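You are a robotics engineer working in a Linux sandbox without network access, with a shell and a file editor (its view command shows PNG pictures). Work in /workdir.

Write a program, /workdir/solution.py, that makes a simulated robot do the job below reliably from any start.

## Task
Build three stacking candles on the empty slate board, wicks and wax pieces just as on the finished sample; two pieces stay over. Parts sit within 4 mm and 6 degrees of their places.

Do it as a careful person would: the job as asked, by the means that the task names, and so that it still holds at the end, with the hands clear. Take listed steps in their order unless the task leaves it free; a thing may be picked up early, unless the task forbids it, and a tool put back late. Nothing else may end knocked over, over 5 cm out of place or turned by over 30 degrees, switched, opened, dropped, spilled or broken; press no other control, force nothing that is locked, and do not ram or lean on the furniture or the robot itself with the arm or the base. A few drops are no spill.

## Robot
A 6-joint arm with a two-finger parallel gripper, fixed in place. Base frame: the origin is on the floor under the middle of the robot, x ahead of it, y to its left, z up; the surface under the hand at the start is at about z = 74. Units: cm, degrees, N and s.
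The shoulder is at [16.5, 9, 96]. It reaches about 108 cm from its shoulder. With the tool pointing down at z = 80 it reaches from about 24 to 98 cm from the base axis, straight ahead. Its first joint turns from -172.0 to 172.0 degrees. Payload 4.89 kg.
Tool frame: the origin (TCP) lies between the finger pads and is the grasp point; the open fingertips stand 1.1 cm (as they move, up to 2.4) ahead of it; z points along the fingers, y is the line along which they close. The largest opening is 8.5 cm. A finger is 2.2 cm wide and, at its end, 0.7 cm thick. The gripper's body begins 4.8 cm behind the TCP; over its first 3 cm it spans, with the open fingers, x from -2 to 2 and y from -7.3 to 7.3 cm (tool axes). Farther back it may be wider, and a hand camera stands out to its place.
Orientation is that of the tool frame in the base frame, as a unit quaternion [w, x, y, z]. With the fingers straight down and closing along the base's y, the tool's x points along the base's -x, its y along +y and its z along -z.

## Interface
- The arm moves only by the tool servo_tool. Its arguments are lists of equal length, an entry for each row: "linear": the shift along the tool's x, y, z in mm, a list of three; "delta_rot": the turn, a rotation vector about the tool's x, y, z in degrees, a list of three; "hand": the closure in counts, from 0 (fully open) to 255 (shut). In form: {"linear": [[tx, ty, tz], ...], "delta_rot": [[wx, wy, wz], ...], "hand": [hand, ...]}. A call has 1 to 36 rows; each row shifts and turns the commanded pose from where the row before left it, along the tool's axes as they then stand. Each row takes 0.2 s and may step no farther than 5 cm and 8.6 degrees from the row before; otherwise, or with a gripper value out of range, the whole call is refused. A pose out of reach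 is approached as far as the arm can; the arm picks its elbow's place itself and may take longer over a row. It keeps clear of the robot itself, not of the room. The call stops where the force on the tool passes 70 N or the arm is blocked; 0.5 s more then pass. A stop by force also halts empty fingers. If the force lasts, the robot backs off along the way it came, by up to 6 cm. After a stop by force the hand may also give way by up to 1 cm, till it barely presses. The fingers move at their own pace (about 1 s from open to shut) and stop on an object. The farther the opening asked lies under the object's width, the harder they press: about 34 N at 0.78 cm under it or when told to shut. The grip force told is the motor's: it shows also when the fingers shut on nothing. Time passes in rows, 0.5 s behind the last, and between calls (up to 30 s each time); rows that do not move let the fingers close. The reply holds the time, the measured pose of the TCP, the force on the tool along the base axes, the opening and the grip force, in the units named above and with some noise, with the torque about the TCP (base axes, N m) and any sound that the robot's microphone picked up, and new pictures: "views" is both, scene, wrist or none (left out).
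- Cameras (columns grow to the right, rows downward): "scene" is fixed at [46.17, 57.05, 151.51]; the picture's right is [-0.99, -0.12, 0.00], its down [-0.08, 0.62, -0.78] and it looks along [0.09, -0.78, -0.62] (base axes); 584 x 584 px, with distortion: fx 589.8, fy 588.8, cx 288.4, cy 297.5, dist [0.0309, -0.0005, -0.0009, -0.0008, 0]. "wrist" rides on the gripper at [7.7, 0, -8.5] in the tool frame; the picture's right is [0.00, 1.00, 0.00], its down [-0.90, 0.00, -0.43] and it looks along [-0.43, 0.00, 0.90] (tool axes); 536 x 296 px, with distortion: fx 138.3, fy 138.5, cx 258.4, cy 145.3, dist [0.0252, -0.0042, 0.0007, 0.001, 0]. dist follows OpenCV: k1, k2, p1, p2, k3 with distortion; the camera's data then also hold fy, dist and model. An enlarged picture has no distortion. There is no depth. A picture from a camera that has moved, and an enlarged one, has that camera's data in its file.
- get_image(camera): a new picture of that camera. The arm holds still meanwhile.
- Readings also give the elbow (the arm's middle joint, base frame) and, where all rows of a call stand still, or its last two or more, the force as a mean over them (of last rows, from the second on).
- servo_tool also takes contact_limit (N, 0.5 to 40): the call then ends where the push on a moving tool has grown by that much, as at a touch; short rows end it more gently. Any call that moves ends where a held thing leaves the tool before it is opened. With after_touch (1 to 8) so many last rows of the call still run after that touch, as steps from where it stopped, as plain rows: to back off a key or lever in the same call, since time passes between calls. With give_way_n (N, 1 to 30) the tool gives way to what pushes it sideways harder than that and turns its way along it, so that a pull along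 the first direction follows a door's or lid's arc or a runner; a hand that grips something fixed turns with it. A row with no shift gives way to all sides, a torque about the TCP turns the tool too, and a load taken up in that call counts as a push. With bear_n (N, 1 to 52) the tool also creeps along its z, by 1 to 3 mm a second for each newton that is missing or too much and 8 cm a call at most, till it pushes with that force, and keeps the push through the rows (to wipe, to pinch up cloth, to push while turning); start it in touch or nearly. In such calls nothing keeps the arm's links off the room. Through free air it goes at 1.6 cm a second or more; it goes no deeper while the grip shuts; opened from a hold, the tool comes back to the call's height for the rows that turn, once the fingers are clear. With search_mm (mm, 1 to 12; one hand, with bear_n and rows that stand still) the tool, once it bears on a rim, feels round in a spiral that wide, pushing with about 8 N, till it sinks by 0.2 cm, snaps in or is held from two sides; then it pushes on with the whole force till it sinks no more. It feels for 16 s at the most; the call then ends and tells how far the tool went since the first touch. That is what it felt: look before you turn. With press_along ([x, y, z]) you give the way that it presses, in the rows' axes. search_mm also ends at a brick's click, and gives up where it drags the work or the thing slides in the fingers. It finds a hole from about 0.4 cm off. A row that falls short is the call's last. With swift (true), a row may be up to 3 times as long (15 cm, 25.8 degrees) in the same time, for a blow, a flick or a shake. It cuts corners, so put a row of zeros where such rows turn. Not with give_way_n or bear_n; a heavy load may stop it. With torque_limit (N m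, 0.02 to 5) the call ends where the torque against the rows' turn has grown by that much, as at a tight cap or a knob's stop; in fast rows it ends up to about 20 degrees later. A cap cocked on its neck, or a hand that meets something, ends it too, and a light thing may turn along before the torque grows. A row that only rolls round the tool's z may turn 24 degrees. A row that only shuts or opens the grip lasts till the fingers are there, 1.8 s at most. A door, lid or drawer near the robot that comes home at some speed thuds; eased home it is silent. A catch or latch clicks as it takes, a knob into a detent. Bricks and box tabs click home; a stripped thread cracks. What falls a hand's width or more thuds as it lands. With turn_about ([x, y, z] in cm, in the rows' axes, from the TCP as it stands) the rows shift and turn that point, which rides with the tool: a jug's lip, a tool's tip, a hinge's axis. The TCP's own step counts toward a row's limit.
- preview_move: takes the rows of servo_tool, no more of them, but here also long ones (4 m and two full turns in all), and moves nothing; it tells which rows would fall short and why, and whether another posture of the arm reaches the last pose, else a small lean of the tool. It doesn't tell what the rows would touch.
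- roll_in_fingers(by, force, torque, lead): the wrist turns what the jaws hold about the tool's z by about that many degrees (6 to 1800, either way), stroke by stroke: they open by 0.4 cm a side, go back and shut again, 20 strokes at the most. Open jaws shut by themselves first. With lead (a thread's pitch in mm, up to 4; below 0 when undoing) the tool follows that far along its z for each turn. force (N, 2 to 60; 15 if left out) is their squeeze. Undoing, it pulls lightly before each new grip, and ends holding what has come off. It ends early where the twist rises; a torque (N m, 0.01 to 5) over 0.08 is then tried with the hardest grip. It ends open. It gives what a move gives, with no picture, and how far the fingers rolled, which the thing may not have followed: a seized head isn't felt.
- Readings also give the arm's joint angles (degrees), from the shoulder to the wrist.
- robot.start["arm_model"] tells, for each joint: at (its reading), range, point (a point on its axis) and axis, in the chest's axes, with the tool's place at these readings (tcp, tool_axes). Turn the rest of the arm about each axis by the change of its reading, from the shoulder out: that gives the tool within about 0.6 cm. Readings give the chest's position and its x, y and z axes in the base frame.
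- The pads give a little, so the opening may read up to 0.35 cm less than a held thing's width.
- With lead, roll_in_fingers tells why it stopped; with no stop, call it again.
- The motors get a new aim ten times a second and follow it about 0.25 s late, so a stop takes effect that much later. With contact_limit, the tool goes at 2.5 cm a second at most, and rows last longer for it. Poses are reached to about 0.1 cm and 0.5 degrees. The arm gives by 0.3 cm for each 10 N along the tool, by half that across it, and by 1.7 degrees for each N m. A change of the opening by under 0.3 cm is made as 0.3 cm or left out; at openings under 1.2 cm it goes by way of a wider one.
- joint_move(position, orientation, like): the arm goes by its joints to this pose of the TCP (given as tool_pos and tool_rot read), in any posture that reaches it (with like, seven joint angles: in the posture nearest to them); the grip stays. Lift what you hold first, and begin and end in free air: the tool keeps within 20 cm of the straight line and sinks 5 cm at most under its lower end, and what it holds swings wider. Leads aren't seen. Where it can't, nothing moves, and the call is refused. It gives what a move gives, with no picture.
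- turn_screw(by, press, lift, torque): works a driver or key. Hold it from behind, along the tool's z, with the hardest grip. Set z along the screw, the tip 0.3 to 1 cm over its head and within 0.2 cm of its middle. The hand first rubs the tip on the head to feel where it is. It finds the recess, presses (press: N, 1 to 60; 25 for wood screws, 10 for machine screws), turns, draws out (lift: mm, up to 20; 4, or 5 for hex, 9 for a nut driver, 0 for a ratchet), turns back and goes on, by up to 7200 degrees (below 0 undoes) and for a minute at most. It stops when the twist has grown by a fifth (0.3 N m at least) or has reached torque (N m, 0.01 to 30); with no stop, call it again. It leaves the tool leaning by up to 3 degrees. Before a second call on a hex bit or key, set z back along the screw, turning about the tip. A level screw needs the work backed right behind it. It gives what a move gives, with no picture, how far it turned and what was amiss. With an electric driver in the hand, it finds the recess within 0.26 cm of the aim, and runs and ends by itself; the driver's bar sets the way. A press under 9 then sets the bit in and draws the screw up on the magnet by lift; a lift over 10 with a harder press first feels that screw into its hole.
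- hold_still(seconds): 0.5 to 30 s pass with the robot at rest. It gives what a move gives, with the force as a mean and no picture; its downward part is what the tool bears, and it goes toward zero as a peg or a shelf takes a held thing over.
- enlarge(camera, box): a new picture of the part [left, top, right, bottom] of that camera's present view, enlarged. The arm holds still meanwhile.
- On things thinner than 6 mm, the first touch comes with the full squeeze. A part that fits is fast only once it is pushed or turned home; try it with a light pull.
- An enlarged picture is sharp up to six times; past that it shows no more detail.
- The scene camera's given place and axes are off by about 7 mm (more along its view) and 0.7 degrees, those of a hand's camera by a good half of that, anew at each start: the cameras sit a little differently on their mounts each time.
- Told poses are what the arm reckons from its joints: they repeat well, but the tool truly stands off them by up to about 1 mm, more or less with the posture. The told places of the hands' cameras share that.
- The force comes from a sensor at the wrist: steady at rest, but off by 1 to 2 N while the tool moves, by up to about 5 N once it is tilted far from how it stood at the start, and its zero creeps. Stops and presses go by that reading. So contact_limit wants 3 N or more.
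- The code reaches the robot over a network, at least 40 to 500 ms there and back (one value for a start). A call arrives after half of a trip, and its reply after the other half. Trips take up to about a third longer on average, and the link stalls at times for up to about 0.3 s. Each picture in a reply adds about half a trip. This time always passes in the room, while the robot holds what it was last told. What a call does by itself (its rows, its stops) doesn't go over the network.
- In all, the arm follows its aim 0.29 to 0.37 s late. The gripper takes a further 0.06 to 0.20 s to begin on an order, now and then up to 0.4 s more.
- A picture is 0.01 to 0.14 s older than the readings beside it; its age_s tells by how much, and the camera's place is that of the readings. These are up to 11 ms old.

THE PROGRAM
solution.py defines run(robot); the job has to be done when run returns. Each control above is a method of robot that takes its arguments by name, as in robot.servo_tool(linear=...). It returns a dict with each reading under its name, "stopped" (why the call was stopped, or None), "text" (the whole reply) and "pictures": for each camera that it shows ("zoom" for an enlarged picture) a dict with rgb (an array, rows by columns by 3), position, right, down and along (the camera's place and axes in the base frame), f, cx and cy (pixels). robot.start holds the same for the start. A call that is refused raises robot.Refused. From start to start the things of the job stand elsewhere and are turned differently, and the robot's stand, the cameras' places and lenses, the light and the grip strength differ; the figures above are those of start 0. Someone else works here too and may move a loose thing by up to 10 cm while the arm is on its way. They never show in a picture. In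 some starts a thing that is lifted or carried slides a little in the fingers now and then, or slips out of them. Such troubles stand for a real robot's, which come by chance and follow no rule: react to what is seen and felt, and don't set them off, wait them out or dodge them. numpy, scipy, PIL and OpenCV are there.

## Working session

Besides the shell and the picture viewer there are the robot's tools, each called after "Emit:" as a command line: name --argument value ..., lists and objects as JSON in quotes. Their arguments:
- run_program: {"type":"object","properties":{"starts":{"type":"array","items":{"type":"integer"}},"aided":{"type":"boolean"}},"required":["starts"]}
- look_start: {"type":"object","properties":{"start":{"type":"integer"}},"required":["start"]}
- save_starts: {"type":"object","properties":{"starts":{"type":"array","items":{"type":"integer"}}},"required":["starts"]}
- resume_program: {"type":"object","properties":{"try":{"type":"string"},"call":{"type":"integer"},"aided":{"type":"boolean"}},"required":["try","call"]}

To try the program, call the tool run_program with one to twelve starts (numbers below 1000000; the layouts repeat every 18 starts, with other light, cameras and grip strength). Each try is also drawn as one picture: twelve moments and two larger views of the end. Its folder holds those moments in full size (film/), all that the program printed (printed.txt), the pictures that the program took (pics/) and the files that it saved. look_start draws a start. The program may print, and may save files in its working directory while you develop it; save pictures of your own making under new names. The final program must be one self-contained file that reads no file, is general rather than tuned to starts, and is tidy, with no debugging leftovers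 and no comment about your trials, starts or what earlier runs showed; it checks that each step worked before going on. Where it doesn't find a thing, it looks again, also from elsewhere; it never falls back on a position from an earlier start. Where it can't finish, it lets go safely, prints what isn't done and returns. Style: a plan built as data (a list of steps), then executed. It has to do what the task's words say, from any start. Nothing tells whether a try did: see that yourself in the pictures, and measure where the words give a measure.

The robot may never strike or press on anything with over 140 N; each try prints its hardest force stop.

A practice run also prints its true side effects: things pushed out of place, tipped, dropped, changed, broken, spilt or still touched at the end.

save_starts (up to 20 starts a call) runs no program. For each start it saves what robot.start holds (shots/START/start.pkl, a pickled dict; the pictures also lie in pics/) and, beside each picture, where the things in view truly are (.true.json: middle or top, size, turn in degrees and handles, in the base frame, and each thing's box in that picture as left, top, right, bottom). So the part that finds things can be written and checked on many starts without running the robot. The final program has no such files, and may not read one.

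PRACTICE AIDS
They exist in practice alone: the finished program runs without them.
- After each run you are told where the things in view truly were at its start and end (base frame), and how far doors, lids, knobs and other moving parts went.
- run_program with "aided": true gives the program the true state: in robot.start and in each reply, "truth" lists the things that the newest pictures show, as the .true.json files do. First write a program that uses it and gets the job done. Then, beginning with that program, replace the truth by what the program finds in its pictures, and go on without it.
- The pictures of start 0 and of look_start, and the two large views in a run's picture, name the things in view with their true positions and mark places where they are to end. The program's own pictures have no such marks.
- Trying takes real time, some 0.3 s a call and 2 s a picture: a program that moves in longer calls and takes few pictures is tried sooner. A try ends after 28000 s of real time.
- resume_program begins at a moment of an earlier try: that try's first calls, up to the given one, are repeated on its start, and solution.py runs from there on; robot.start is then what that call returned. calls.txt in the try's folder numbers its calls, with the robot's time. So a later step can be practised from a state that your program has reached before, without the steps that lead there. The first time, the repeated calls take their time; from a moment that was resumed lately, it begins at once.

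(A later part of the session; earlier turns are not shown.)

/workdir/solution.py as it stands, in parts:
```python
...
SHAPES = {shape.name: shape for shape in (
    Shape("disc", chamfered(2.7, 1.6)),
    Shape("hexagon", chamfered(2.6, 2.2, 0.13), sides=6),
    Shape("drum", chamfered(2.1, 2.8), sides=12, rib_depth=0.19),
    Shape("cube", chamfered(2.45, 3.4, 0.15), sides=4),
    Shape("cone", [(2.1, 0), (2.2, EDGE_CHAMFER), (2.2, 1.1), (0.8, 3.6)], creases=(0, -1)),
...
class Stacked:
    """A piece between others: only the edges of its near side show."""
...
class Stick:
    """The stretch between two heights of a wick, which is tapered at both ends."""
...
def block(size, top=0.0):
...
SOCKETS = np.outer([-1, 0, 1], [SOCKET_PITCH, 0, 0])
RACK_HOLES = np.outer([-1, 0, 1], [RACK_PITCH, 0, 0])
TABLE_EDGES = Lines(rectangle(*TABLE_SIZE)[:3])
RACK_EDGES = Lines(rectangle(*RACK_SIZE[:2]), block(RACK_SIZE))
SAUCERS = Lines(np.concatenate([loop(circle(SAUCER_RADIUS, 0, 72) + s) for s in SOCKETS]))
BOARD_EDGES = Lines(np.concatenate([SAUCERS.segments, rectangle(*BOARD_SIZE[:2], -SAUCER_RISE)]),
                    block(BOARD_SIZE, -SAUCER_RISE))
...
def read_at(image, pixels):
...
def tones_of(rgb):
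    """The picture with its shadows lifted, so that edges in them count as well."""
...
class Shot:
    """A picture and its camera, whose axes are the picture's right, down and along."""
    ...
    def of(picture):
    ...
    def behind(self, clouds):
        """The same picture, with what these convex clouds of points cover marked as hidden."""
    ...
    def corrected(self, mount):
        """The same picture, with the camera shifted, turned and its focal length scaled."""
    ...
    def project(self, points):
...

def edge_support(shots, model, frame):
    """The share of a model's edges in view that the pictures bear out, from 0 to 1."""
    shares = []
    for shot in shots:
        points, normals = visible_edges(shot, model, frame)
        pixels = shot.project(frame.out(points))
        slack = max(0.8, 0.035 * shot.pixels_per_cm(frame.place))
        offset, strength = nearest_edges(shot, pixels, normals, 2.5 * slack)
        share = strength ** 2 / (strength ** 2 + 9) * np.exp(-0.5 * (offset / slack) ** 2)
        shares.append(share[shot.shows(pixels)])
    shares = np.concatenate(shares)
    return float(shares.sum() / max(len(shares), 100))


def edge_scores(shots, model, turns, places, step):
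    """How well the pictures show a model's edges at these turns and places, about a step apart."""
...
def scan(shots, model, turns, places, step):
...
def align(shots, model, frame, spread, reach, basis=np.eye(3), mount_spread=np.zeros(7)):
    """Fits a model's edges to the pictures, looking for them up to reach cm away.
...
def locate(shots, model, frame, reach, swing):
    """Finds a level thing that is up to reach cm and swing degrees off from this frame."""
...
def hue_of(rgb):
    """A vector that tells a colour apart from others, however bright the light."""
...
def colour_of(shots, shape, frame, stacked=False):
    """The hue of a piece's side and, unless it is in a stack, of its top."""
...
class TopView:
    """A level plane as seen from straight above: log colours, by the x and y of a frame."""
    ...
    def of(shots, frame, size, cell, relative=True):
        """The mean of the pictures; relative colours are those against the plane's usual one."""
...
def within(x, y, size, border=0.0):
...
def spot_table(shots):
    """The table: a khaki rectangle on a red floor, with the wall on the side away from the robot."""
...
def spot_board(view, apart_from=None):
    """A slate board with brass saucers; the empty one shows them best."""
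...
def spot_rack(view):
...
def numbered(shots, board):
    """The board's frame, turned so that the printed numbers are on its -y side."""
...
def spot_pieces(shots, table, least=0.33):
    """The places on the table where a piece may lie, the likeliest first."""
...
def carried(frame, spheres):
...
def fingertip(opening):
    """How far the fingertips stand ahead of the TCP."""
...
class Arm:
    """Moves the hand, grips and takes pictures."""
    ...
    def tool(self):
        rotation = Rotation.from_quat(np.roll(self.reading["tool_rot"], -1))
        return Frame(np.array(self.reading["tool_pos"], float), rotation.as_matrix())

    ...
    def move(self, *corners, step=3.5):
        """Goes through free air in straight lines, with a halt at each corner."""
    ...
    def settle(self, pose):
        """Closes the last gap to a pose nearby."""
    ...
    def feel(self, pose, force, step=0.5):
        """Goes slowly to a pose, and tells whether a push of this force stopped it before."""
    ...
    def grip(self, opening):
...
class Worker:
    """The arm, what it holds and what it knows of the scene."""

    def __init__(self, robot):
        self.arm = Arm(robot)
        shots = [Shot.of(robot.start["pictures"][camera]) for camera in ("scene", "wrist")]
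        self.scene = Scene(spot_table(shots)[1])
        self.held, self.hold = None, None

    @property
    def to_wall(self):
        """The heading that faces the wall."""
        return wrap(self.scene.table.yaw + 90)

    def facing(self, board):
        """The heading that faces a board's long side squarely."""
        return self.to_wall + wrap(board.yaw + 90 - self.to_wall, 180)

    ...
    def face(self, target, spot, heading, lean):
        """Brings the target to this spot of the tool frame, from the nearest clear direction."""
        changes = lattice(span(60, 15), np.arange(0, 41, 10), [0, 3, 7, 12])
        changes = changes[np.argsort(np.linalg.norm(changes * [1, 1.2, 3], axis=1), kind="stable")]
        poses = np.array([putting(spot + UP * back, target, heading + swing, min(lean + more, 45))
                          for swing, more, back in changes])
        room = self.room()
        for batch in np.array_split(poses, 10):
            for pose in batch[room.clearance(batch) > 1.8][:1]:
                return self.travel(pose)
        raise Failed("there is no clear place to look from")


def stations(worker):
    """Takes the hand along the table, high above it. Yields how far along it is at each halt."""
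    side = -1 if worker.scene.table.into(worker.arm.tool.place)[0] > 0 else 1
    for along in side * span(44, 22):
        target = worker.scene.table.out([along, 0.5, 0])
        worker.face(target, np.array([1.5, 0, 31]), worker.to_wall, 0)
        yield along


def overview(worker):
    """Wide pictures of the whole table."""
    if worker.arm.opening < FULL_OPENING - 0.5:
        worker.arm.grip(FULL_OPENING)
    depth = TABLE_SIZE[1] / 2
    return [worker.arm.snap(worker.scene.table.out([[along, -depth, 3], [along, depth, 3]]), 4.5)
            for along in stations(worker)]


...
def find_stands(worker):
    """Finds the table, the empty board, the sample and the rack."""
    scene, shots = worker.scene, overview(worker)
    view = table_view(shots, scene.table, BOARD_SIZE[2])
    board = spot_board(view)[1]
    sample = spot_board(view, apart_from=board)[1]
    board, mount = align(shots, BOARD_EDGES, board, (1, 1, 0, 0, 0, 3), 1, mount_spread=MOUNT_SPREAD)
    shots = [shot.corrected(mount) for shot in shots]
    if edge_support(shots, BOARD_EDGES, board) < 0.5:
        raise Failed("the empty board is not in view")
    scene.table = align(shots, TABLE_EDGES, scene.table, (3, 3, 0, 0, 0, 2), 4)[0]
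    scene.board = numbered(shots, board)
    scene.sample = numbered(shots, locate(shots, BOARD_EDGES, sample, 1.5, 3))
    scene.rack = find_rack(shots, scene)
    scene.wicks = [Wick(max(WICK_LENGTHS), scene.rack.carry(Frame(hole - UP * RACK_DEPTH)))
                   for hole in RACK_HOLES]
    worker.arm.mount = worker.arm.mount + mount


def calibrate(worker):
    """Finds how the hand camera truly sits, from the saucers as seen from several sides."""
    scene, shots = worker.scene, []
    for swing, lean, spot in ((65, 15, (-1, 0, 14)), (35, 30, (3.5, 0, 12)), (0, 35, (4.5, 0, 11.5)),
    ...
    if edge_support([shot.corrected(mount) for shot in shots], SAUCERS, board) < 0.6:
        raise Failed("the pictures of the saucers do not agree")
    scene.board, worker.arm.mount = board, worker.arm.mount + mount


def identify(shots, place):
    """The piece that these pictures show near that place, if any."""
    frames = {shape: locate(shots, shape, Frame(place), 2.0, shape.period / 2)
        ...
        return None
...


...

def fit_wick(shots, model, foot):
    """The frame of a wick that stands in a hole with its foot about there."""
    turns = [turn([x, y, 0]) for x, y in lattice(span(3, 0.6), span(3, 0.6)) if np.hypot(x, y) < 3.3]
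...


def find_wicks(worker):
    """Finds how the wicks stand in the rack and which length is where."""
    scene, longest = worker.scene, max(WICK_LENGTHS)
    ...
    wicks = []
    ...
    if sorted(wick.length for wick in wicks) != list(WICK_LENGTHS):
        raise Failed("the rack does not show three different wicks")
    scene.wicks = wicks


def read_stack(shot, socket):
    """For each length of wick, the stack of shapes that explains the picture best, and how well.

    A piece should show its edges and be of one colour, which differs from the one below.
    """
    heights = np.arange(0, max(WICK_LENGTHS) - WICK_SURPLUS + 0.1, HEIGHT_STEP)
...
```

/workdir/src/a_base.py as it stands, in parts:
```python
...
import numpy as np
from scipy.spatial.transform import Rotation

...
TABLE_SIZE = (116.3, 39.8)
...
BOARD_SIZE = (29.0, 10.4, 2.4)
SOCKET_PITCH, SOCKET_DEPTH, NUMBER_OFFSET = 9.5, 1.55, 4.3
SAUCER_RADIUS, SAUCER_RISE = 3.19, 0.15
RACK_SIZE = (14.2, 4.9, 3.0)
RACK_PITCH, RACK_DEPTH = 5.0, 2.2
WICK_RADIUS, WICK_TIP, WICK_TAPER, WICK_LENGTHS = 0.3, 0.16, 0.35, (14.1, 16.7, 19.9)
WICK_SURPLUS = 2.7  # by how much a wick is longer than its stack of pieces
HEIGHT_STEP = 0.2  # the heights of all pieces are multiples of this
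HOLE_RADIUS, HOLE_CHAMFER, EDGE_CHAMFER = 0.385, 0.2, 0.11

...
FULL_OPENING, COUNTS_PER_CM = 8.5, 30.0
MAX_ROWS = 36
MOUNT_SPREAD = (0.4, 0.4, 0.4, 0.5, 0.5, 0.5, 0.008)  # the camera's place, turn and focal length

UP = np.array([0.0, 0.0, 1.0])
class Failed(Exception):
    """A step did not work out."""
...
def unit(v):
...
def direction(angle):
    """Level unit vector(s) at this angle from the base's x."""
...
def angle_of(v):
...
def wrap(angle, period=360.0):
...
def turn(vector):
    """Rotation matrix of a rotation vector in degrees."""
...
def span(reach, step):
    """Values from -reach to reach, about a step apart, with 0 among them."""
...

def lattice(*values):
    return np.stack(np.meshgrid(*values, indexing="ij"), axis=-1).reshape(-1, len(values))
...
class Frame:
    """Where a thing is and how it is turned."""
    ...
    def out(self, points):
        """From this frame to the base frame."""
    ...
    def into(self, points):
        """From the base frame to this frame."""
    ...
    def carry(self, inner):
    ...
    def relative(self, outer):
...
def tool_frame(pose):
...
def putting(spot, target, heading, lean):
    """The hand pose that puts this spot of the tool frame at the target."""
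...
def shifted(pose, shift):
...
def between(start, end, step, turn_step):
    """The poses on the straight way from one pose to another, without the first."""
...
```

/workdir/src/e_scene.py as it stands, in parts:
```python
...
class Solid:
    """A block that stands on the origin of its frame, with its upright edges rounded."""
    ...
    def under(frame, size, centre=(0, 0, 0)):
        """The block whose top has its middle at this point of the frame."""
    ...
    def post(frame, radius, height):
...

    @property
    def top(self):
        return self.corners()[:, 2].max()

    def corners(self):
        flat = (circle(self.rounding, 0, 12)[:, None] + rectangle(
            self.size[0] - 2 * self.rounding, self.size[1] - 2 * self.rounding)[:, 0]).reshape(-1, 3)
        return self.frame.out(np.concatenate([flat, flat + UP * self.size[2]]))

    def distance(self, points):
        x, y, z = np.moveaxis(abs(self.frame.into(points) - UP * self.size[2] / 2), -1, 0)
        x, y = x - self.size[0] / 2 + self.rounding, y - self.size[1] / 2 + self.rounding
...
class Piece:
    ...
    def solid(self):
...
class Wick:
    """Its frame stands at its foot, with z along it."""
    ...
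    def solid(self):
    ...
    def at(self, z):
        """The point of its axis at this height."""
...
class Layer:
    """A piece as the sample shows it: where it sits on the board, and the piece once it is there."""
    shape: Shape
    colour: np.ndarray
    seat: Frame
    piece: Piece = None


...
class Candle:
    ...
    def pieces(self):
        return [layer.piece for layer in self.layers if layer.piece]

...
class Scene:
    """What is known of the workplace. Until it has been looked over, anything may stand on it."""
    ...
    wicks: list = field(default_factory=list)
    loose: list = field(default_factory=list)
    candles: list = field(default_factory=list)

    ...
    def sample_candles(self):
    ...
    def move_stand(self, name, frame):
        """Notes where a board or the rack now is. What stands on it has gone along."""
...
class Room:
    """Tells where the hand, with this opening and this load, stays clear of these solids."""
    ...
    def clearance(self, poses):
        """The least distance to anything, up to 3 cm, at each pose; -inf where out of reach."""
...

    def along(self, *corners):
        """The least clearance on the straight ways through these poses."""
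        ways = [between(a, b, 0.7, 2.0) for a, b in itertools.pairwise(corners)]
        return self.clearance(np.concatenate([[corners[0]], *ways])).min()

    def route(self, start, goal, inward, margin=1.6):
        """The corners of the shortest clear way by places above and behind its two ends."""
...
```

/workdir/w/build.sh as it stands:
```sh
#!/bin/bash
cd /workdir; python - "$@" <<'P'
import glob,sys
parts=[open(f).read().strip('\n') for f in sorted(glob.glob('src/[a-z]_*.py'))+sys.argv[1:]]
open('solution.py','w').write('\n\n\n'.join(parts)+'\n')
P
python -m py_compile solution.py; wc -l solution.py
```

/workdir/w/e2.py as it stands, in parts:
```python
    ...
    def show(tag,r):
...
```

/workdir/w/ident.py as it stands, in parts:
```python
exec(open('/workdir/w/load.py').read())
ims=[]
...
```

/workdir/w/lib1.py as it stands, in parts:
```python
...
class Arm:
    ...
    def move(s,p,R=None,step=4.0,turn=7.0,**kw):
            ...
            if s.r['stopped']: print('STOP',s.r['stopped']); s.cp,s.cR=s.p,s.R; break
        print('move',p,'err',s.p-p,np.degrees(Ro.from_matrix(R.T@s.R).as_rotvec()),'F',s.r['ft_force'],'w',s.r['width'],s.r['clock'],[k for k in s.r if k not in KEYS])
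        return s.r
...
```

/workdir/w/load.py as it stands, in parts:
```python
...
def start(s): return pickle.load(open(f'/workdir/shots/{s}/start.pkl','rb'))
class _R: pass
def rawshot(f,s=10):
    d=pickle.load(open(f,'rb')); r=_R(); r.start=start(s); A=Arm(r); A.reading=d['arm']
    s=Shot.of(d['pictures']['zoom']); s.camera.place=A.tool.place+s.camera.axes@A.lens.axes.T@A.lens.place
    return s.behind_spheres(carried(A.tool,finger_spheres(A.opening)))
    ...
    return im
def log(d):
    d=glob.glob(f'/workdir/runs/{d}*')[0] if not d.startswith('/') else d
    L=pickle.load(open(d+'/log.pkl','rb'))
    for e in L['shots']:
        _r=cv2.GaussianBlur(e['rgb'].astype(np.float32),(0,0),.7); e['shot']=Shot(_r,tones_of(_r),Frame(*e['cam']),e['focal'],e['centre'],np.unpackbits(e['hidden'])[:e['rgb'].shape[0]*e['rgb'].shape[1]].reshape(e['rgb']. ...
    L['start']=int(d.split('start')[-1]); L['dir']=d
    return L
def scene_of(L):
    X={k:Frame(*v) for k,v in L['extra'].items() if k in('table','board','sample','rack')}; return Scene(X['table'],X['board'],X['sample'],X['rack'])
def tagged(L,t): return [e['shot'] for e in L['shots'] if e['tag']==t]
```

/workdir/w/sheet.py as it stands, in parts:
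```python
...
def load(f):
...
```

```bash
cd /workdir && python - <<'P'
def sub(f,a,b,n=1):
    s=open(f).read(); assert a in s,(f,a); open(f,'w').write(s.replace(a,b,n))
sub('src/a_base.py',"HOLE_RADIUS, HOLE_CHAMFER","TURN_STEP = 15.0  # the sample's turns are read to the nearest multiple of this\nSPARE_PIECES = 2\nHOLE_RADIUS, HOLE_CHAMFER")
sub('src/a_base.py',"MAX_ROWS = 36\n","FINGER_WIDTH, MAX_ROWS = 2.2, 36\n")
sub('src/a_base.py',"from scipy.spatial.transform","from scipy.optimize import linear_sum_assignment\nfrom scipy.spatial.transform")
sub('src/a_base.py',"def lattice(*values):",'''def apart(a, b):
    """The level distance between places."""
    return np.linalg.norm((a - b)[..., :2], axis=-1)


def lattice(*values):''')
sub('src/e_scene.py','''    """A piece as the sample shows it: where it sits on the board, and the piece once it is there."""
    shape: Shape
    colour: np.ndarray
    seat: Frame
    piece: Piece = None
''','''    """A piece as the sample shows it, with its seat on the board, and the loose one that is like it."""
    shape: Shape
    colour: np.ndarray
    seat: Frame
    piece: Piece = None
    placed: bool = False
''')
sub('src/e_scene.py',"if layer.piece]","if layer.placed]")
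sub('src/e_scene.py',"    loose: list = field(default_factory=list)\n","    kit: list = field(default_factory=list)  # all pieces\n    loose: list = field(default_factory=list)  # those that are known to lie on the table\n")
sub('src/e_scene.py','''    @property
    def pieces(self):''','''    def upright_wick(self, board):
        return Wick(self.wick.length, board.carry(Frame(self.socket - UP * SOCKET_DEPTH)))

    @property
    def pieces(self):''')
sub('src/e_scene.py','''    @property
    def spheres(self):
        radius, height''','''    @property
    def middle(self):
        return self.frame.out(UP * self.shape.height / 2)

    @property
    def points(self):
        return self.frame.out(self.shape.rings.reshape(-1, 3))

    @property
    def spheres(self):
        radius, height''')
sub('src/e_scene.py','''    @property
    def spheres(self):
        return chain''','''    @property
    def tip(self):
        return self.frame.out(UP * self.length)

    @property
    def points(self):
        return self.solid.corners()

    @property
    def spheres(self):
        return chain''')
sub('src/e_scene.py','''    def along(self, *corners):
        """The least clearance on the straight ways through these poses."""
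        ways = [between(a, b, 0.7, 2.0) for a, b in itertools.pairwise(corners)]
        return self.clearance(np.concatenate([[corners[0]], *ways])).min()
''','''    def rising(self, poses, rise):
        """The least clearance on the way straight up from each of these poses."""
        return np.min([self.clearance(shifted(np.array(poses), UP * z))
                       for z in np.linspace(0, rise, int(rise / 1.3) + 2)], axis=0)
''')
P
cat > src/f_look.py <<'P'
# ------------------------------------------------------------------------------------- looking

class Worker:
    """The arm, what it holds and what it knows of the scene."""

    def __init__(self, robot):
        self.arm = Arm(robot)
        shots = [Shot.of(robot.start["pictures"][camera]) for camera in ("scene", "wrist")]
        self.scene = Scene(spot_table(shots)[1])
        self.held, self.hold = None, None  # a thing, and its frame within that of the tool
        self.detour = 0.0  # by how many degrees a renewed attempt comes from another side

    @property
    def to_wall(self):
        """The heading that faces the wall."""
        return wrap(self.scene.table.yaw + 90)

    def facing(self, board):
        """The heading that faces a board's long side squarely."""
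        return self.to_wall + wrap(board.yaw + 90 - self.to_wall, 180)

    def room(self):
        room = Room(self.scene.solids([self.held]), self.arm.shoulder, self.arm.opening)
        return replace(room, load=carried(self.hold, self.held.spheres)) if self.held else room

    def travel(self, goal):
        self.arm.move(*self.room().route(self.arm.pose, goal, -direction(self.to_wall)))

    def face(self, target, spot, heading, lean):
        """Brings the target to this spot of the tool frame, from the nearest clear direction."""
        changes = lattice(span(60, 15), np.arange(0, 41, 10), [0, 3, 7, 12])
        changes = changes[np.argsort(np.linalg.norm(changes * [1, 1.2, 3], axis=1), kind="stable")]
        poses = np.array([putting(spot + UP * back, target, heading + self.detour + swing,
                                  min(lean + more, 45)) for swing, more, back in changes])
        room = self.room()
        for batch in np.array_split(poses, 10):
            for pose in batch[room.clearance(batch) > 1.8][:1]:
                return self.travel(pose)
        raise Failed("there is no clear place to look from")

    def both_sides(self, target, spot, heading, lean, swing):
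        """Faces the target from the left and from the right, and yields at each halt."""
        for side in sorted((heading - swing, heading + swing), key=lambda h: abs(h - self.arm.pose[3])):
            yield self.face(target, spot, side, lean)

    def snap(self, points, margin, *subjects):
        """A picture in which the things that stand before the subjects are marked as hidden."""
        shot = self.arm.snap(points, margin)
        if self.held:
            self.held.frame = self.arm.tool.carry(self.hold)
        eye = shot.camera.place
        depth = min((apart(subject.frame.place, eye) for subject in subjects), default=np.inf)
        return shot.behind(thing.points for thing in {*self.scene.things, self.held} - {None, *subjects}
                           if apart(thing.frame.place, eye) < depth - 1)


def stations(worker):
    """Takes the hand along the table, high above it. Yields how far along it is at each halt."""
    side = -1 if worker.scene.table.into(worker.arm.tool.place)[0] > 0 else 1
    for along in side * span(44, 22):
        target = worker.scene.table.out([along - worker.detour / 4, -2.5, 0])
        worker.face(target, (1.5, 0, 31), worker.to_wall - worker.detour * 0.7, 0)
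        yield along


def overview(worker):
    """Wide pictures of the whole table."""
    if not worker.held:
        worker.arm.grip(FULL_OPENING)
    depth = TABLE_SIZE[1] / 2
    return [worker.arm.snap(worker.scene.table.out([[along, -depth, 3], [along, depth, 3]]), 4.5)
            for along in stations(worker)]


def table_view(shots, table, height):
    return TopView.of(shots, Frame(table.place + UP * height, table.axes), TABLE_SIZE, 0.5)


def find_board(shots, table, apart_from):
    rough = spot_board(table_view(shots, table, BOARD_SIZE[2]), apart_from)[1]
    return locate(shots, BOARD_EDGES, rough, 1.5, 3)


def find_rack(shots, scene):
    boards = [Solid.under(frame, BOARD_SIZE).corners() for frame in (scene.board, scene.sample)]
    view = table_view([shot.behind(boards) for shot in shots], scene.table, RACK_SIZE[2])
    return locate(shots, RACK_EDGES, spot_rack(view)[1], 3.0, 6)


def find_stands(worker):
    """Finds the table, the empty board, the sample and the rack, and calibrates the camera."""
    worker.scene, worker.arm.mount = Scene(worker.scene.table), np.zeros(7)
    scene, shots = worker.scene, overview(worker)
    board = spot_board(table_view(shots, scene.table, BOARD_SIZE[2]))[1]
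    board, mount = align(shots, BOARD_EDGES, board, (1, 1, 0, 0, 0, 3), 1, mount_spread=MOUNT_SPREAD)
    shots = [shot.corrected(mount) for shot in shots]
    if edge_support(shots, BOARD_EDGES, board) < 0.5:
        raise Failed("the empty board is not in view")
    scene.table = align(shots, TABLE_EDGES, scene.table, (3, 3, 0, 0, 0, 2), 4)[0]
    scene.board = numbered(shots, board)
    scene.sample = numbered(shots, find_board(shots, scene.table, apart_from=board))
    scene.rack = find_rack(shots, scene)
    scene.wicks = [Wick(max(WICK_LENGTHS), scene.rack.carry(Frame(hole - UP * RACK_DEPTH)))
                   for hole in RACK_HOLES]
    worker.arm.mount = mount
    calibrate(worker)


def calibrate(worker):
    """Finds how the hand camera truly sits, from the saucers as seen from several sides."""
    scene, shots = worker.scene, []
    for swing, lean, spot in ((65, 15, (-1, 0, 14)), (35, 30, (3.5, 0, 12)), (0, 35, (4.5, 0, 11.5)),
                              (0, 0, (-3, 0, 12)), (0, -15, (-6.5, 0, 13)), (-35, 30, (7, 0, 19)),
                              (-65, 10, (1, 0, 22))):
        worker.face(scene.board.place, spot, worker.to_wall + swing, lean)
        shots.append(worker.arm.snap(scene.board.out(SOCKETS), SAUCER_RADIUS + 1))
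    board, mount = align(shots, SAUCERS, scene.board, (0.5, 0.5, 0.1, 0, 0, 1), 0.6,
                         mount_spread=MOUNT_SPREAD)
    if edge_support([shot.corrected(mount) for shot in shots], SAUCERS, board) < 0.6:
        raise Failed("the pictures of the saucers do not agree")
    scene.board, worker.arm.mount = board, worker.arm.mount + mount


def track_stands(scene, shots):
    """Notices if a board or the rack is no longer where it stood."""
    for name, model, find in (
            ("board", BOARD_EDGES, lambda: find_board(shots, scene.table, scene.sample)),
            ("sample", BOARD_EDGES, lambda: find_board(shots, scene.table, scene.board)),
            ("rack", RACK_EDGES, lambda: find_rack(shots, scene))):
        old, new = getattr(scene, name), find()
        if edge_support(shots, model, new) > edge_support(shots, model, old) + 0.2:
            scene.move_stand(name, Frame.level([*new.place[:2], old.place[2]],
                                               old.yaw + wrap(new.yaw - old.yaw, 180)))


def identify(shots, place):
    """The piece that these pictures show near that place, if any."""
    frames = {shape: locate(shots, shape, Frame(place), 2.0, shape.period / 2)
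              for shape in SHAPES.values()}
    supports = {shape: edge_support(shots, shape, frame) for shape, frame in frames.items()}
    *_, second, shape = sorted(supports, key=supports.get)
    if supports[shape] < max(0.42, 1.15 * supports[second]):
        return None
    return Piece(shape, colour_of(shots, shape, frames[shape]), frames[shape])


def recognize(scene, seen, held):
    """The piece of the kit, of those whose place is unknown, that is most like the one seen."""
    alike = [piece for piece in scene.kit
             if piece.shape is seen.shape and piece not in (held, *scene.things)]
    piece = min(alike, key=lambda piece: np.linalg.norm(piece.colour - seen.colour), default=seen)
    piece.frame = seen.frame
    return piece


def find_pieces(worker):
    """Looks closely, from two sides, wherever the wide pictures show something round and new."""
    scene, wide = worker.scene, overview(worker)
    track_stands(scene, wide)
    stands = [solid.corners() for solid in scene.stands()]
    places = spot_pieces([shot.behind(stands) for shot in wide], scene.table)
    gaps = {piece: apart(places, piece.frame.place).min(initial=np.inf) for piece in scene.loose}
    scene.loose = [piece for piece, gap in gaps.items() if gap < 1.2 and piece in scene.kit]
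    places = [place for place in [*places, *[p.frame.place for p, gap in gaps.items() if gap >= 1.2]]
              if all(apart(place, piece.middle) > 2 for piece in scene.loose)]
    shots = [[] for _ in places]
    for along in stations(worker) if places else ():
        for place, views in zip(places, shots):
            if abs(np.clip(scene.table.into(place)[0], -43, 43) - along) < 22.1:
                views.append(worker.arm.snap(place + UP * 2, 4.5).behind(stands))
    for place, views in zip(places, shots):
        seen = identify(views, place)
        if seen and all(apart(seen.middle, piece.middle) > 3 for piece in scene.loose):
            scene.loose.append(recognize(scene, seen, worker.held))


def fit_wick(shots, model, foot):
    """The frame of a wick that stands in a hole with its foot about there."""
    turns = [turn([x, y, 0]) for x, y in lattice(span(3, 0.6), span(3, 0.6)) if np.hypot(x, y) < 3.3]
    frame = scan(shots, model, turns, foot + lattice(span(0.2, 0.1), span(0.2, 0.1), [0.0]), 0.12)
    return align(shots, model, frame, (0.1, 0.1, 0, 1, 1, 0), 0.15)[0]


def shows_tip(shots, length, frame):
    return edge_support(shots, Stick(length, length - 2.2, length), frame) > 0.42


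def find_wicks(worker):
    """Finds how the wicks stand in the rack and which length is where."""
    scene, longest = worker.scene, max(WICK_LENGTHS)
    racks, views = [], [[] for _ in scene.wicks]
    for _ in worker.both_sides(scene.rack.place + UP * 8, (0, 0, 16), worker.to_wall, 25, 40):
        racks.append(worker.arm.snap(scene.rack.out(block(RACK_SIZE)), 1.5))
        for wick, shots in zip(scene.wicks, views):
            shots.append(worker.arm.snap(wick.frame.place + np.outer([2, longest], UP), 1.0))
    scene.move_stand("rack", locate(racks, RACK_EDGES, scene.rack, 1.5, 4))
    wicks = []
    for wick, shots in zip(scene.wicks, views):
        frame = fit_wick(shots, Stick(longest, 2.5, min(WICK_LENGTHS) - 0.6), wick.frame.place)
        wicks.append(Wick(max((n for n in WICK_LENGTHS if shows_tip(shots, n, frame)), default=0), frame))
    if sorted(wick.length for wick in wicks) != list(WICK_LENGTHS):
        raise Failed("the rack does not show three different wicks")
    scene.wicks = wicks
P
cat > src/g_sample.py <<'P'
# -------------------------------------------------------------------------- reading the sample

def view_sample(worker):
    """Finds just where the sample stands, and yields a level picture of each of its candles."""
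    scene, front = worker.scene, worker.facing(worker.scene.sample)
    candles = [solid.corners() for solid in scene.sample_candles()]
    shots = [worker.arm.snap(scene.sample.out(block(BOARD_SIZE)), 1.0).behind(candles)
             for _ in worker.both_sides(scene.sample.place + UP * 7, (1, 0, 16), front, 38, 14)]
    scene.sample = locate(shots, BOARD_EDGES, scene.sample, 1.0, 3)
    for socket in scene.sample.out(SOCKETS):
        worker.face(socket + UP * 9, (-7.7, 0, 9.9), front, 45)
        yield worker.arm.snap([socket, socket + UP * 17], 3.5)


def read_stack(shot, socket):
    """For each length of wick, the stack of shapes that explains the picture best, and how well.

    A piece should show its edges and be of one colour, which differs from the one below.
    """
    heights = np.arange(0, max(WICK_LENGTHS) - WICK_SURPLUS + 0.1, HEIGHT_STEP)
    places = socket + np.outer(heights, UP)
    edges = {shape: edge_scores([shot], Stacked(shape), [
        turn(UP * yaw) for yaw in span(shape.period / 2, 5)], places, 0.3).max(axis=0)
        for shape in SHAPES.values()}
    front = direction(angle_of(shot.camera.place - socket) + span(24, 6)) * 2.0 + UP * HEIGHT_STEP / 2
    hues = hue_of(np.median(read_at(shot.rgb, shot.project(places[:, None] + front)), axis=1))
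    stacks = {0: (0.0, [], None)}
    for level, shape in itertools.product(range(len(heights)), SHAPES.values()):
        top = level + round(shape.height / HEIGHT_STEP)
        if level in stacks and top < len(heights):
            merit, shapes, below = stacks[level]
            hue = np.median(hues[level:top], axis=0)
            merit += shape.height * (edges[shape][level] - 0.3)
            merit -= HEIGHT_STEP * np.minimum(np.linalg.norm(hues[level:top] - hue, axis=1), 0.6).sum()
            merit += 0 if below is None else 2 * min(np.linalg.norm(hue - below) - 0.3, 0)
            if top not in stacks or merit > stacks[top][0]:
                stacks[top] = (merit, [*shapes, shape], hue)
    return {length: stacks[round((length - WICK_SURPLUS) / HEIGHT_STEP)][:2]
            for length in WICK_LENGTHS}


def read_turns(worker, layers):
    """Finds how the pieces with corners or ribs are turned, from the top of a candle down."""
    sample, above = worker.scene.sample, []
    for layer in reversed(layers):
        shape = layer.shape
        piece = Piece(shape, layer.colour, sample.carry(layer.seat))
        if shape.period:
            shots = [worker.arm.snap(piece.middle, 3).behind(above) for _ in worker.both_sides(
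                piece.middle, (0, 0, 10), worker.facing(sample), 25, 22)]
            piece.frame = locate(shots, Stacked(shape), piece.frame, 0.3, shape.period / 2)
            layer.seat = Frame.level(layer.seat.place,
                                     TURN_STEP * round((piece.frame.yaw - sample.yaw) / TURN_STEP))
        above.append(piece.points - UP * 0.15)


def match_pieces(layers, pieces):
    """Gives each layer the loose piece of its shape and colour."""
    if len(pieces) != len(layers) + SPARE_PIECES:
        raise Failed(f"the sample shows {len(layers)} pieces, and {len(pieces)} are seen on the table")
    misfit = np.array([[np.sum((layer.colour - piece.colour) ** 2) + 10 * (layer.shape != piece.shape)
                        for piece in pieces] for layer in layers])
    rows, columns = linear_sum_assignment(misfit)
    if misfit[rows, columns].max() > 0.62 ** 2:
        raise Failed("a piece of the sample is like none on the table")
    for layer, column in zip(layers, columns):
        layer.piece = pieces[column]


def read_sample(worker):
    """Reads which wick and which pieces make up each candle of the sample."""
    scene, shots = worker.scene, list(view_sample(worker))
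    readings = [read_stack(shot, socket) for shot, socket in zip(shots, scene.sample.out(SOCKETS))]
    wicks = max(itertools.permutations(scene.wicks),
                key=lambda order: sum(r[wick.length][0] for r, wick in zip(readings, order)))
    candles = [Candle(number, wick, []) for number, wick in enumerate(wicks, 1)]
    for candle, shot, reading in zip(candles, shots, readings):
        seat = Frame(candle.socket)
        for shape in reading[candle.wick.length][1]:
            colour = colour_of([shot], shape, scene.sample.carry(seat), stacked=True)
            candle.layers.append(Layer(shape, colour, seat))
            seat = Frame(seat.place + UP * shape.height)
    match_pieces([layer for candle in candles for layer in candle.layers], scene.loose)
    for candle in candles:
        read_turns(worker, candle.layers)
    scene.candles, scene.kit = candles, list(scene.loose)
P
cat > src/h_handle.py <<'P'
# ------------------------------------------------------------------------------------ handling

WORK_LEANS = (35, 40, 30, 22)  # for threading, in order of preference
OTHER_LEANS = (20, 0, 10, 30, 40)
GRIP_DEPTH = 1.0  # how far the fingertips reach past the axis of what they grip
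GRIP_GAP, SQUEEZE = 1.8, 1.2  # how much wider the fingers open, and how much narrower they shut
HOVER, TIGHTEST = 5.0, 0.35
TOUCH = 5.0


def grasp_pose(shape, place, heading, lean):
    """The pose that grips a piece at its waist, with the fingers clear of what it stands on."""
    tilt = np.radians(lean)
    lowest = 0.25 + GRIP_DEPTH * np.cos(tilt) + FINGER_WIDTH / 2 * abs(np.sin(tilt))
    return putting(UP * (fingertip(shape.width) - GRIP_DEPTH),
                   place + UP * max(shape.waist, lowest), heading, lean)


def flat_heading(shape, yaw, near):
    """The nearest heading at which the fingers close on two flat sides of a piece."""
    return near + wrap(yaw + shape.period / 2 + 90 - near, shape.period) if shape.period else near


def best_grasp(worker, solids, piece, lean, rise, near, loaded=False):
    """The best pose for holding a piece where it stands and lifting it, and its clearance."""
    shape, frame = piece.shape, piece.frame
    headings = flat_heading(shape, frame.yaw, near) + span(180, shape.period or 15)
    poses = [grasp_pose(shape, frame.place, heading, lean) for heading in headings]
    room = Room([solid for solid in solids if solid.top > frame.place[2] + 0.3],
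                worker.arm.shoulder, shape.width + GRIP_GAP)
    if loaded:
        room.load = carried(tool_frame(poses[0]).relative(frame), piece.spheres)
    gaps = room.rising(poses, rise)
    best = np.argmax(np.minimum(gaps, 1.2) - abs(headings - near) / 200 - (gaps < TIGHTEST))
    return gaps[best], poses[best]


def pick_up(worker, solids, piece, lean):
    return best_grasp(worker, solids, piece, lean, HOVER, worker.to_wall + 3 * worker.detour)


def delivery(worker, solids, board, candle, layer, lean):
    """The pose that sets a piece on its seat, and the clearance on the way down from the tip."""
    seated = replace(layer.piece, frame=board.carry(layer.seat))
    rise = candle.upright_wick(board).tip[2] + 1.2 - seated.frame.place[2]
    return best_grasp(worker, solids, seated, lean, rise, worker.facing(board), loaded=True)


def working_grasp(worker, solids, board, candle, layer):
    """A pose for taking a piece from which it can also be threaded, or None if there is none."""
    options = []
    for rank, lean in enumerate(WORK_LEANS):
        gap, pose = pick_up(worker, solids, layer.piece, lean)
        if gap > TIGHTEST:
            gap = min(gap, 2 * delivery(worker, solids, board, candle, layer, lean)[0])
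        if gap > 1.0:
            return pose
        if gap > TIGHTEST * 1.5:
            options.append((gap - 0.1 * rank, pose))
    return max(options, key=lambda option: option[0], default=(0, None))[1]


def upright_pose(hold, place, heading):
    """The hand pose that stands the held thing upright at this place."""
    x, _, z = hold.axes[:, 2]
    return putting(hold.place, place, heading, angle_of([-z, -x]))


def width_of(thing):
    return thing.shape.width if isinstance(thing, Piece) else 2 * WICK_RADIUS


def close_on(worker, thing):
    """Grips a thing that is between the fingers, which bring it to their middle."""
    arm, width = worker.arm, width_of(thing)
    arm.grip(max(width - SQUEEZE, 0))
    if not width - 0.4 < arm.opening < width + 0.3:
        arm.grip(width + GRIP_GAP)
        draw_back(worker)
        raise Failed("the fingers did not close on it as they should")
    worker.held, worker.hold = thing, arm.tool.relative(thing.frame)
    worker.hold.place[1] = 0


def is_holding(worker):
    return worker.held and worker.arm.opening > width_of(worker.held) - 0.45


def draw_back(worker):
    pose = worker.arm.pose
    worker.arm.move(shifted(pose, UP * 3 - direction(pose[3]) * 4.5), step=1.5)


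def let_go(worker):
    thing, worker.held = worker.held, None
    thing.frame = worker.arm.tool.carry(worker.hold)
    worker.arm.grip(max(width_of(thing), worker.arm.opening) + GRIP_GAP)


def lower(worker, pose, slow=0.7):
    """Goes down to a pose, the last stretch slowly. Tells by how much a touch left it short."""
    arm = worker.arm
    if arm.pose[2] < pose[2] + slow + 0.3 or not arm.feel(shifted(pose, UP * slow), TOUCH + 2):
        arm.feel(pose, TOUCH, step=0.12)
    return arm.pose[2] - pose[2]


def take_piece(worker, piece, pose):
    """Looks at a loose piece from above and from between the fingers, and lifts it."""
    arm, shape = worker.arm, piece.shape
    arm.grip(shape.width + GRIP_GAP)
    worker.travel(shifted(pose, UP * HOVER))
    shots = [worker.snap(piece.middle, shape.radius + 1.3, piece)]
    frame = locate(shots, shape, piece.frame, 0.8, min(shape.period / 2, 10))
    present = edge_support(shots, shape, frame) > 0.4
    if present:
        pose = grasp_pose(shape, frame.place, flat_heading(shape, frame.yaw, pose[3]), pose[4])
        arm.move(shifted(pose, UP * (HOVER - 0.5)))
        present = not arm.feel(pose, TOUCH + 2)
    if present:
        arm.settle(pose)
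        shots.append(worker.snap(piece.middle, shape.radius + 0.8, piece))
        frame = align(shots, shape, frame, (0.2, 0.2, 0.08, 0, 0, 2 * bool(shape.period)), 0.15)[0]
        present = edge_support(shots[1:], shape, frame) > 0.35
    if not present:
        worker.scene.loose.remove(piece)
        arm.move(shifted(pose, UP * HOVER))
        raise Failed("the piece is not where it was")
    piece.frame = frame
    worker.scene.loose.remove(piece)
    close_on(worker, piece)
    arm.move(shifted(pose, UP * HOVER), step=1.5)


def check_hold(worker):
    """Finds how the piece sits in the fingers by now."""
    piece, tool = worker.held, worker.arm.tool
    piece.frame = tool.carry(worker.hold)
    shots = [worker.snap(piece.middle, piece.shape.radius + 1.2, piece)]
    ahead = direction(worker.arm.pose[3])
    basis = np.stack([ahead, np.cross(UP, ahead), UP], axis=1)
    frame = align(shots, piece.shape, piece.frame, (0.15, 0.05, 0.4, 0, 3, 2 * bool(piece.shape.period)),
                  0.5, basis)[0]
    if not is_holding(worker) or edge_support(shots, piece.shape, frame) < 0.3:
        raise Failed("the piece does not sit in the fingers as it should")
    worker.hold = tool.relative(frame)


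def free_places(worker, near):
    """Places on the table with room all around, the nearest first."""
    scene, (length, depth) = worker.scene, TABLE_SIZE
    places = scene.table.out(lattice(span(length / 2 - 7, 2), span(depth / 2 - 6, 2), [0.0]))
    gaps = np.min([solid.distance(places + UP) for solid in scene.solids([worker.held])[1:]], axis=0)
    places, gaps = places[gaps > 4], gaps[gaps > 4]
    return places[np.argsort(apart(places, near) - 5 * np.minimum(gaps, 7))]


def set_down(worker, obstacles):
    """Puts the piece on a free place where it can be taken for threading despite these obstacles."""
    arm, piece = worker.arm, worker.held
    room = Room(obstacles[1:], arm.shoulder, piece.shape.width + GRIP_GAP)
    for place, swing in itertools.product(free_places(worker, arm.tool.place), (0, -30, 30)):
        pose = upright_pose(worker.hold, place, worker.to_wall + swing)
        later = grasp_pose(piece.shape, place, pose[3], WORK_LEANS[0])
        if room.rising([pose, later], HOVER).min() > 1.5:
            break
    else:
        raise Failed("there is no free place on the table")
    worker.travel(shifted(pose, UP * HOVER))
    check_hold(worker)
    pose = upright_pose(worker.hold, place, pose[3])
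    arm.move(shifted(pose, UP * 2))
    lower(worker, shifted(pose, -UP * 0.2))
    let_go(worker)
    piece.frame = Frame.level(place, piece.frame.yaw)
    worker.scene.loose.append(piece)
    arm.move(shifted(pose, UP * HOVER))
P
cat > src/i_steps.py <<'P'
# ------------------------------------------------------------------------------ steps of the job
# A step may be called again after it has failed, and then goes on from the state that it finds.

def inspect(worker, candle, piece=None):
    """Looks at a candle from two sides and finds how its board and its wick stand.

    Gives close pictures of the piece, which is the one on top.
    """
    scene, upright = worker.scene, candle.upright_wick(worker.scene.board)
    stack = [*candle.pieces, piece] if piece else candle.pieces
    top = max((p.solid.top for p in stack), default=scene.board.place[2])
    covers = [p.points for p in stack]
    boards, wicks, pieces = [], [], []
    for _ in worker.both_sides(upright.at(max(upright.tip[2] - 7, top + 5)), (-4, 0, 9),
                               worker.facing(scene.board), 40, 30):
        boards.append(worker.snap(scene.board.out(block(BOARD_SIZE)), 0.5).behind(covers))
        wicks.append(worker.snap([upright.at(top - 4 * bool(piece)), upright.tip], 2.5,
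                                 candle.wick, *stack))
    board = align(boards, BOARD_EDGES, scene.board, (0.3, 0.3, 0, 0, 0, 1), 0.4)[0]
    if edge_support(boards, BOARD_EDGES, board) < 0.35:
        raise Failed("the board is not where it was")
    if apart(board.out(SOCKETS), scene.board.out(SOCKETS)).max() > 0.17:
        scene.move_stand("board", board)
    foot = candle.upright_wick(scene.board).frame.place
    bare = Stick(upright.length, top - foot[2] + 0.1, upright.length)
    frame = fit_wick(wicks, bare, foot)
    frame = align(wicks, bare, frame, (0.05, 0.05, 0.1, 0.5, 0.5, 0), 0.1)[0]
    if edge_support(wicks, replace(bare, low=max(bare.low, bare.length - 2.2)), frame) < 0.33:
        raise Failed("the wick does not stand in its socket")
    candle.wick.frame = frame
    return wicks


def draw_board(worker, gap):
    """Hooks the fingertips behind the board and draws it to this distance from the wall."""
    scene, arm = worker.scene, worker.arm
    heading, board = worker.facing(scene.board), scene.board
    ahead, way = direction(heading), gap - wall_gap(scene, board)
    if way > 0.4:
        arm.grip(FULL_OPENING)
        edge = board.place + ahead * (BOARD_SIZE[1] / 2 + 0.6) - UP * SAUCER_RISE
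        hook = np.array([FINGER_WIDTH / 2, 0, fingertip(FULL_OPENING) - 1.2])
        poses = np.array([putting(hook, edge, heading, lean) for lean in (25, 30, 35, 40)])
        pose = poses[np.argmax(np.minimum(worker.room().clearance(shifted(poses, UP * 3.5)), 1.5))]
        worker.travel(shifted(pose, UP * 3.5))
        if not arm.feel(pose, TOUCH + 2):
            arm.feel(shifted(pose, -ahead * (way + 0.6)), 25, step=0.25)
        drawn = max((pose - arm.pose)[:3] @ ahead - 0.6, 0)
        arm.move(shifted(arm.pose, ahead * 0.5), shifted(arm.pose, ahead * 0.5 + UP * 3.5), step=1.0)
        board = Frame(board.place - ahead * drawn, board.axes)
    shots = [arm.snap(board.out(SOCKETS), SAUCER_RADIUS + 2)
             for _ in worker.both_sides(board.place, (1, 0, 13), heading, 20, 35)]
    board = locate(shots, SAUCERS, board, 1.0, 4)
    if edge_support(shots, SAUCERS, board) < 0.6:
        raise Failed("the board is not where it should be")
    scene.board = board
    if wall_gap(scene, board) < gap - 0.5:
        raise Failed("the board is still too near to the wall")


def wall_gap(scene, board):
    return TABLE_SIZE[1] / 2 - scene.table.into(board.place)[1]


def move_aside(worker, piece, obstacles):
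    """Moves a piece from a cramped place to a free one."""
    if worker.held is not piece:
        if piece not in worker.scene.loose:
            raise Failed("the piece is not to be seen")
        solids = worker.scene.solids([piece])
        gap, pose = max((pick_up(worker, solids, piece, lean) for lean in OTHER_LEANS),
                        key=lambda option: min(option[0], 1.2))
        if gap < TIGHTEST:
            raise Failed("the fingers cannot get at the piece")
        take_piece(worker, piece, pose)
    set_down(worker, [*worker.scene.solids([piece]), *obstacles])


def take_wick(worker, wick):
    scene, arm = worker.scene, worker.arm
    spot, height = UP * (fingertip(2 * WICK_RADIUS) - GRIP_DEPTH), scene.rack.place[2] + 3
    axis = np.array([*wick.at(scene.rack.place[2] - 1)[:2], height])
    arm.grip(2 * WICK_RADIUS + GRIP_GAP)
    room = Room(scene.solids([wick]), arm.shoulder, arm.opening)
    headings = worker.to_wall + worker.detour + span(60, 15)
    gaps = room.rising([putting(spot, axis, heading, WORK_LEANS[0]) for heading in headings], 2.5)
    heading = headings[np.argmax(np.minimum(gaps, 1.2) - abs(span(60, 15)) / 200)]
    ahead = direction(heading)
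    pose = putting(spot, axis + ahead * ((wick.at(height) - axis) @ ahead), heading, WORK_LEANS[0])
    worker.travel(shifted(pose, UP * 2 - ahead * 4.5))
    blocked = arm.feel(pose, TOUCH)
    arm.settle(arm.pose if blocked else pose)
    stretch = Stick(wick.length, RACK_DEPTH + 0.2, RACK_DEPTH + 6)
    shots = [worker.snap([wick.at(height - 3), wick.at(height + 2)], 1.0, wick)]
    seen = align(shots, stretch, wick.frame, (0, 0.15, 0, 1, 0, 0), 0.3, tool_frame([0, 0, 0, heading + 180, 0]).axes)[0]
    if blocked or edge_support(shots, stretch, seen) < 0.35:
        draw_back(worker)
        raise Failed("the wick is not where it was")
    close_on(worker, wick)
    along = unit(worker.hold.axes[:, 2] * [1, 0, 1])
    worker.hold.axes = turn([0, angle_of(along[[2, 0]]), 0])
    lifted = shifted(pose, UP * (RACK_DEPTH + 0.35))
    arm.move(lifted, shifted(lifted, UP * 0.1 - ahead * 3), step=0.7)


def insert_wick(worker, candle):
    """Puts the foot of the wick into its socket, by sight and then by touch."""
    scene, arm, wick = worker.scene, worker.arm, candle.wick
    mouth, heading = scene.board.out(candle.socket), worker.facing(scene.board) + worker.detour
    worker.travel(upright_pose(worker.hold, mouth + UP * 1.5, heading))
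    for _ in range(3):
        arm.settle(upright_pose(worker.hold, mouth + UP * 1.0, heading))
        shots = [worker.snap([mouth, mouth + UP * 3], SAUCER_RADIUS, wick)]
        basis = np.stack([direction(heading), direction(heading + 90), UP], axis=1)
        lower_end = Stick(wick.length, 0, 4.5)
        frame = align(shots, lower_end, wick.frame, (0.05, 0.1, 0.5, 0.5, 0, 0), 0.5, basis)[0]
        if edge_support([shots[0].behind([wick.points])], SAUCERS, align(
                shots, SAUCERS, scene.board, (0.1, 0.1, 0, 0, 0, 0), 0.15)[0]) < 0.4:
            raise Failed("the board is not where it was")
        worker.hold = arm.tool.relative(frame)
        arm.settle(upright_pose(worker.hold, mouth + UP * 0.5, heading))
        arm.feel(upright_pose(worker.hold, mouth - UP * (SOCKET_DEPTH - 0.1), heading), 8, step=0.12)
        if not is_holding(worker) or arm.tool.out(worker.hold.place)[2] < mouth[2] - 0.3:
            break
        arm.move(shifted(arm.pose, UP * 1.0))
    else:
        raise Failed("the wick does not go into its socket")
    let_go(worker)
    draw_back(worker)


def stand_wick(worker, candle):
    scene, wick = worker.scene, candle.wick
    if worker.held is not wick and within(*scene.rack.into(wick.frame.place)[:2], RACK_SIZE):
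        take_wick(worker, wick)
    if worker.held is wick:
        insert_wick(worker, candle)
    inspect(worker, candle)


def seat_pose(worker, place, layer, heading):
    """The hand pose, near this heading, that stands the held piece there, turned as its layer is."""
    if layer.shape.period:
        yaw = tool_frame(upright_pose(worker.hold, place, heading)).carry(worker.hold).yaw
        heading += wrap(worker.scene.board.carry(layer.seat).yaw - yaw, layer.shape.period)
    return upright_pose(worker.hold, place, heading)


def slip_on(worker, candle, layer):
    """Takes the piece over the tip of the wick and down to its seat, and lets go of it."""
    scene, arm, wick = worker.scene, worker.arm, candle.wick
    seat = scene.board.out(layer.seat.place)
    lean = upright_pose(worker.hold, seat, 0)[4]
    heading = delivery(worker, scene.solids([layer.piece]), scene.board, candle, layer, lean)[1][3]
    worker.travel(seat_pose(worker, wick.tip + UP * 1.2, layer, heading))
    check_hold(worker)
    arm.settle(seat_pose(worker, wick.tip + UP * 0.6, layer, heading))
    engaged = max(wick.tip[2] - 1.3, seat[2] + 1)
    if arm.feel(seat_pose(worker, wick.at(engaged), layer, heading), TOUCH, step=0.15) \
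            and is_holding(worker):
        arm.move(seat_pose(worker, wick.tip + UP * 1.2, layer, heading), step=0.7)
        raise Failed("the piece does not go over the tip of the wick")
    if is_holding(worker):
        arm.feel(seat_pose(worker, np.array([*seat[:2], max(engaged - 2, seat[2] + 0.7)]), layer, heading), TOUCH + 2)
    if is_holding(worker):
        lower(worker, seat_pose(worker, seat - UP * 0.15, layer, heading))
    let_go(worker)
    draw_back(worker)


def check_layer(worker, candle, layer):
    """Makes sure that the piece is on its seat. Tells how far it is off, in cm and in degrees."""
    piece, shape = layer.piece, layer.shape
    piece.frame = worker.scene.board.carry(layer.seat)
    shots = inspect(worker, candle, piece)
    seat = worker.scene.board.carry(layer.seat)
    frame = locate(shots, shape, seat, 0.5, shape.period / 2)
    layer.placed = edge_support(shots, shape, frame) > 0.4
    if not layer.placed:
        raise Failed("the piece is not on its seat")
    piece.frame = frame
    return apart(frame.place, seat.place), abs(wrap(frame.yaw - seat.yaw, shape.period or 1e-9))


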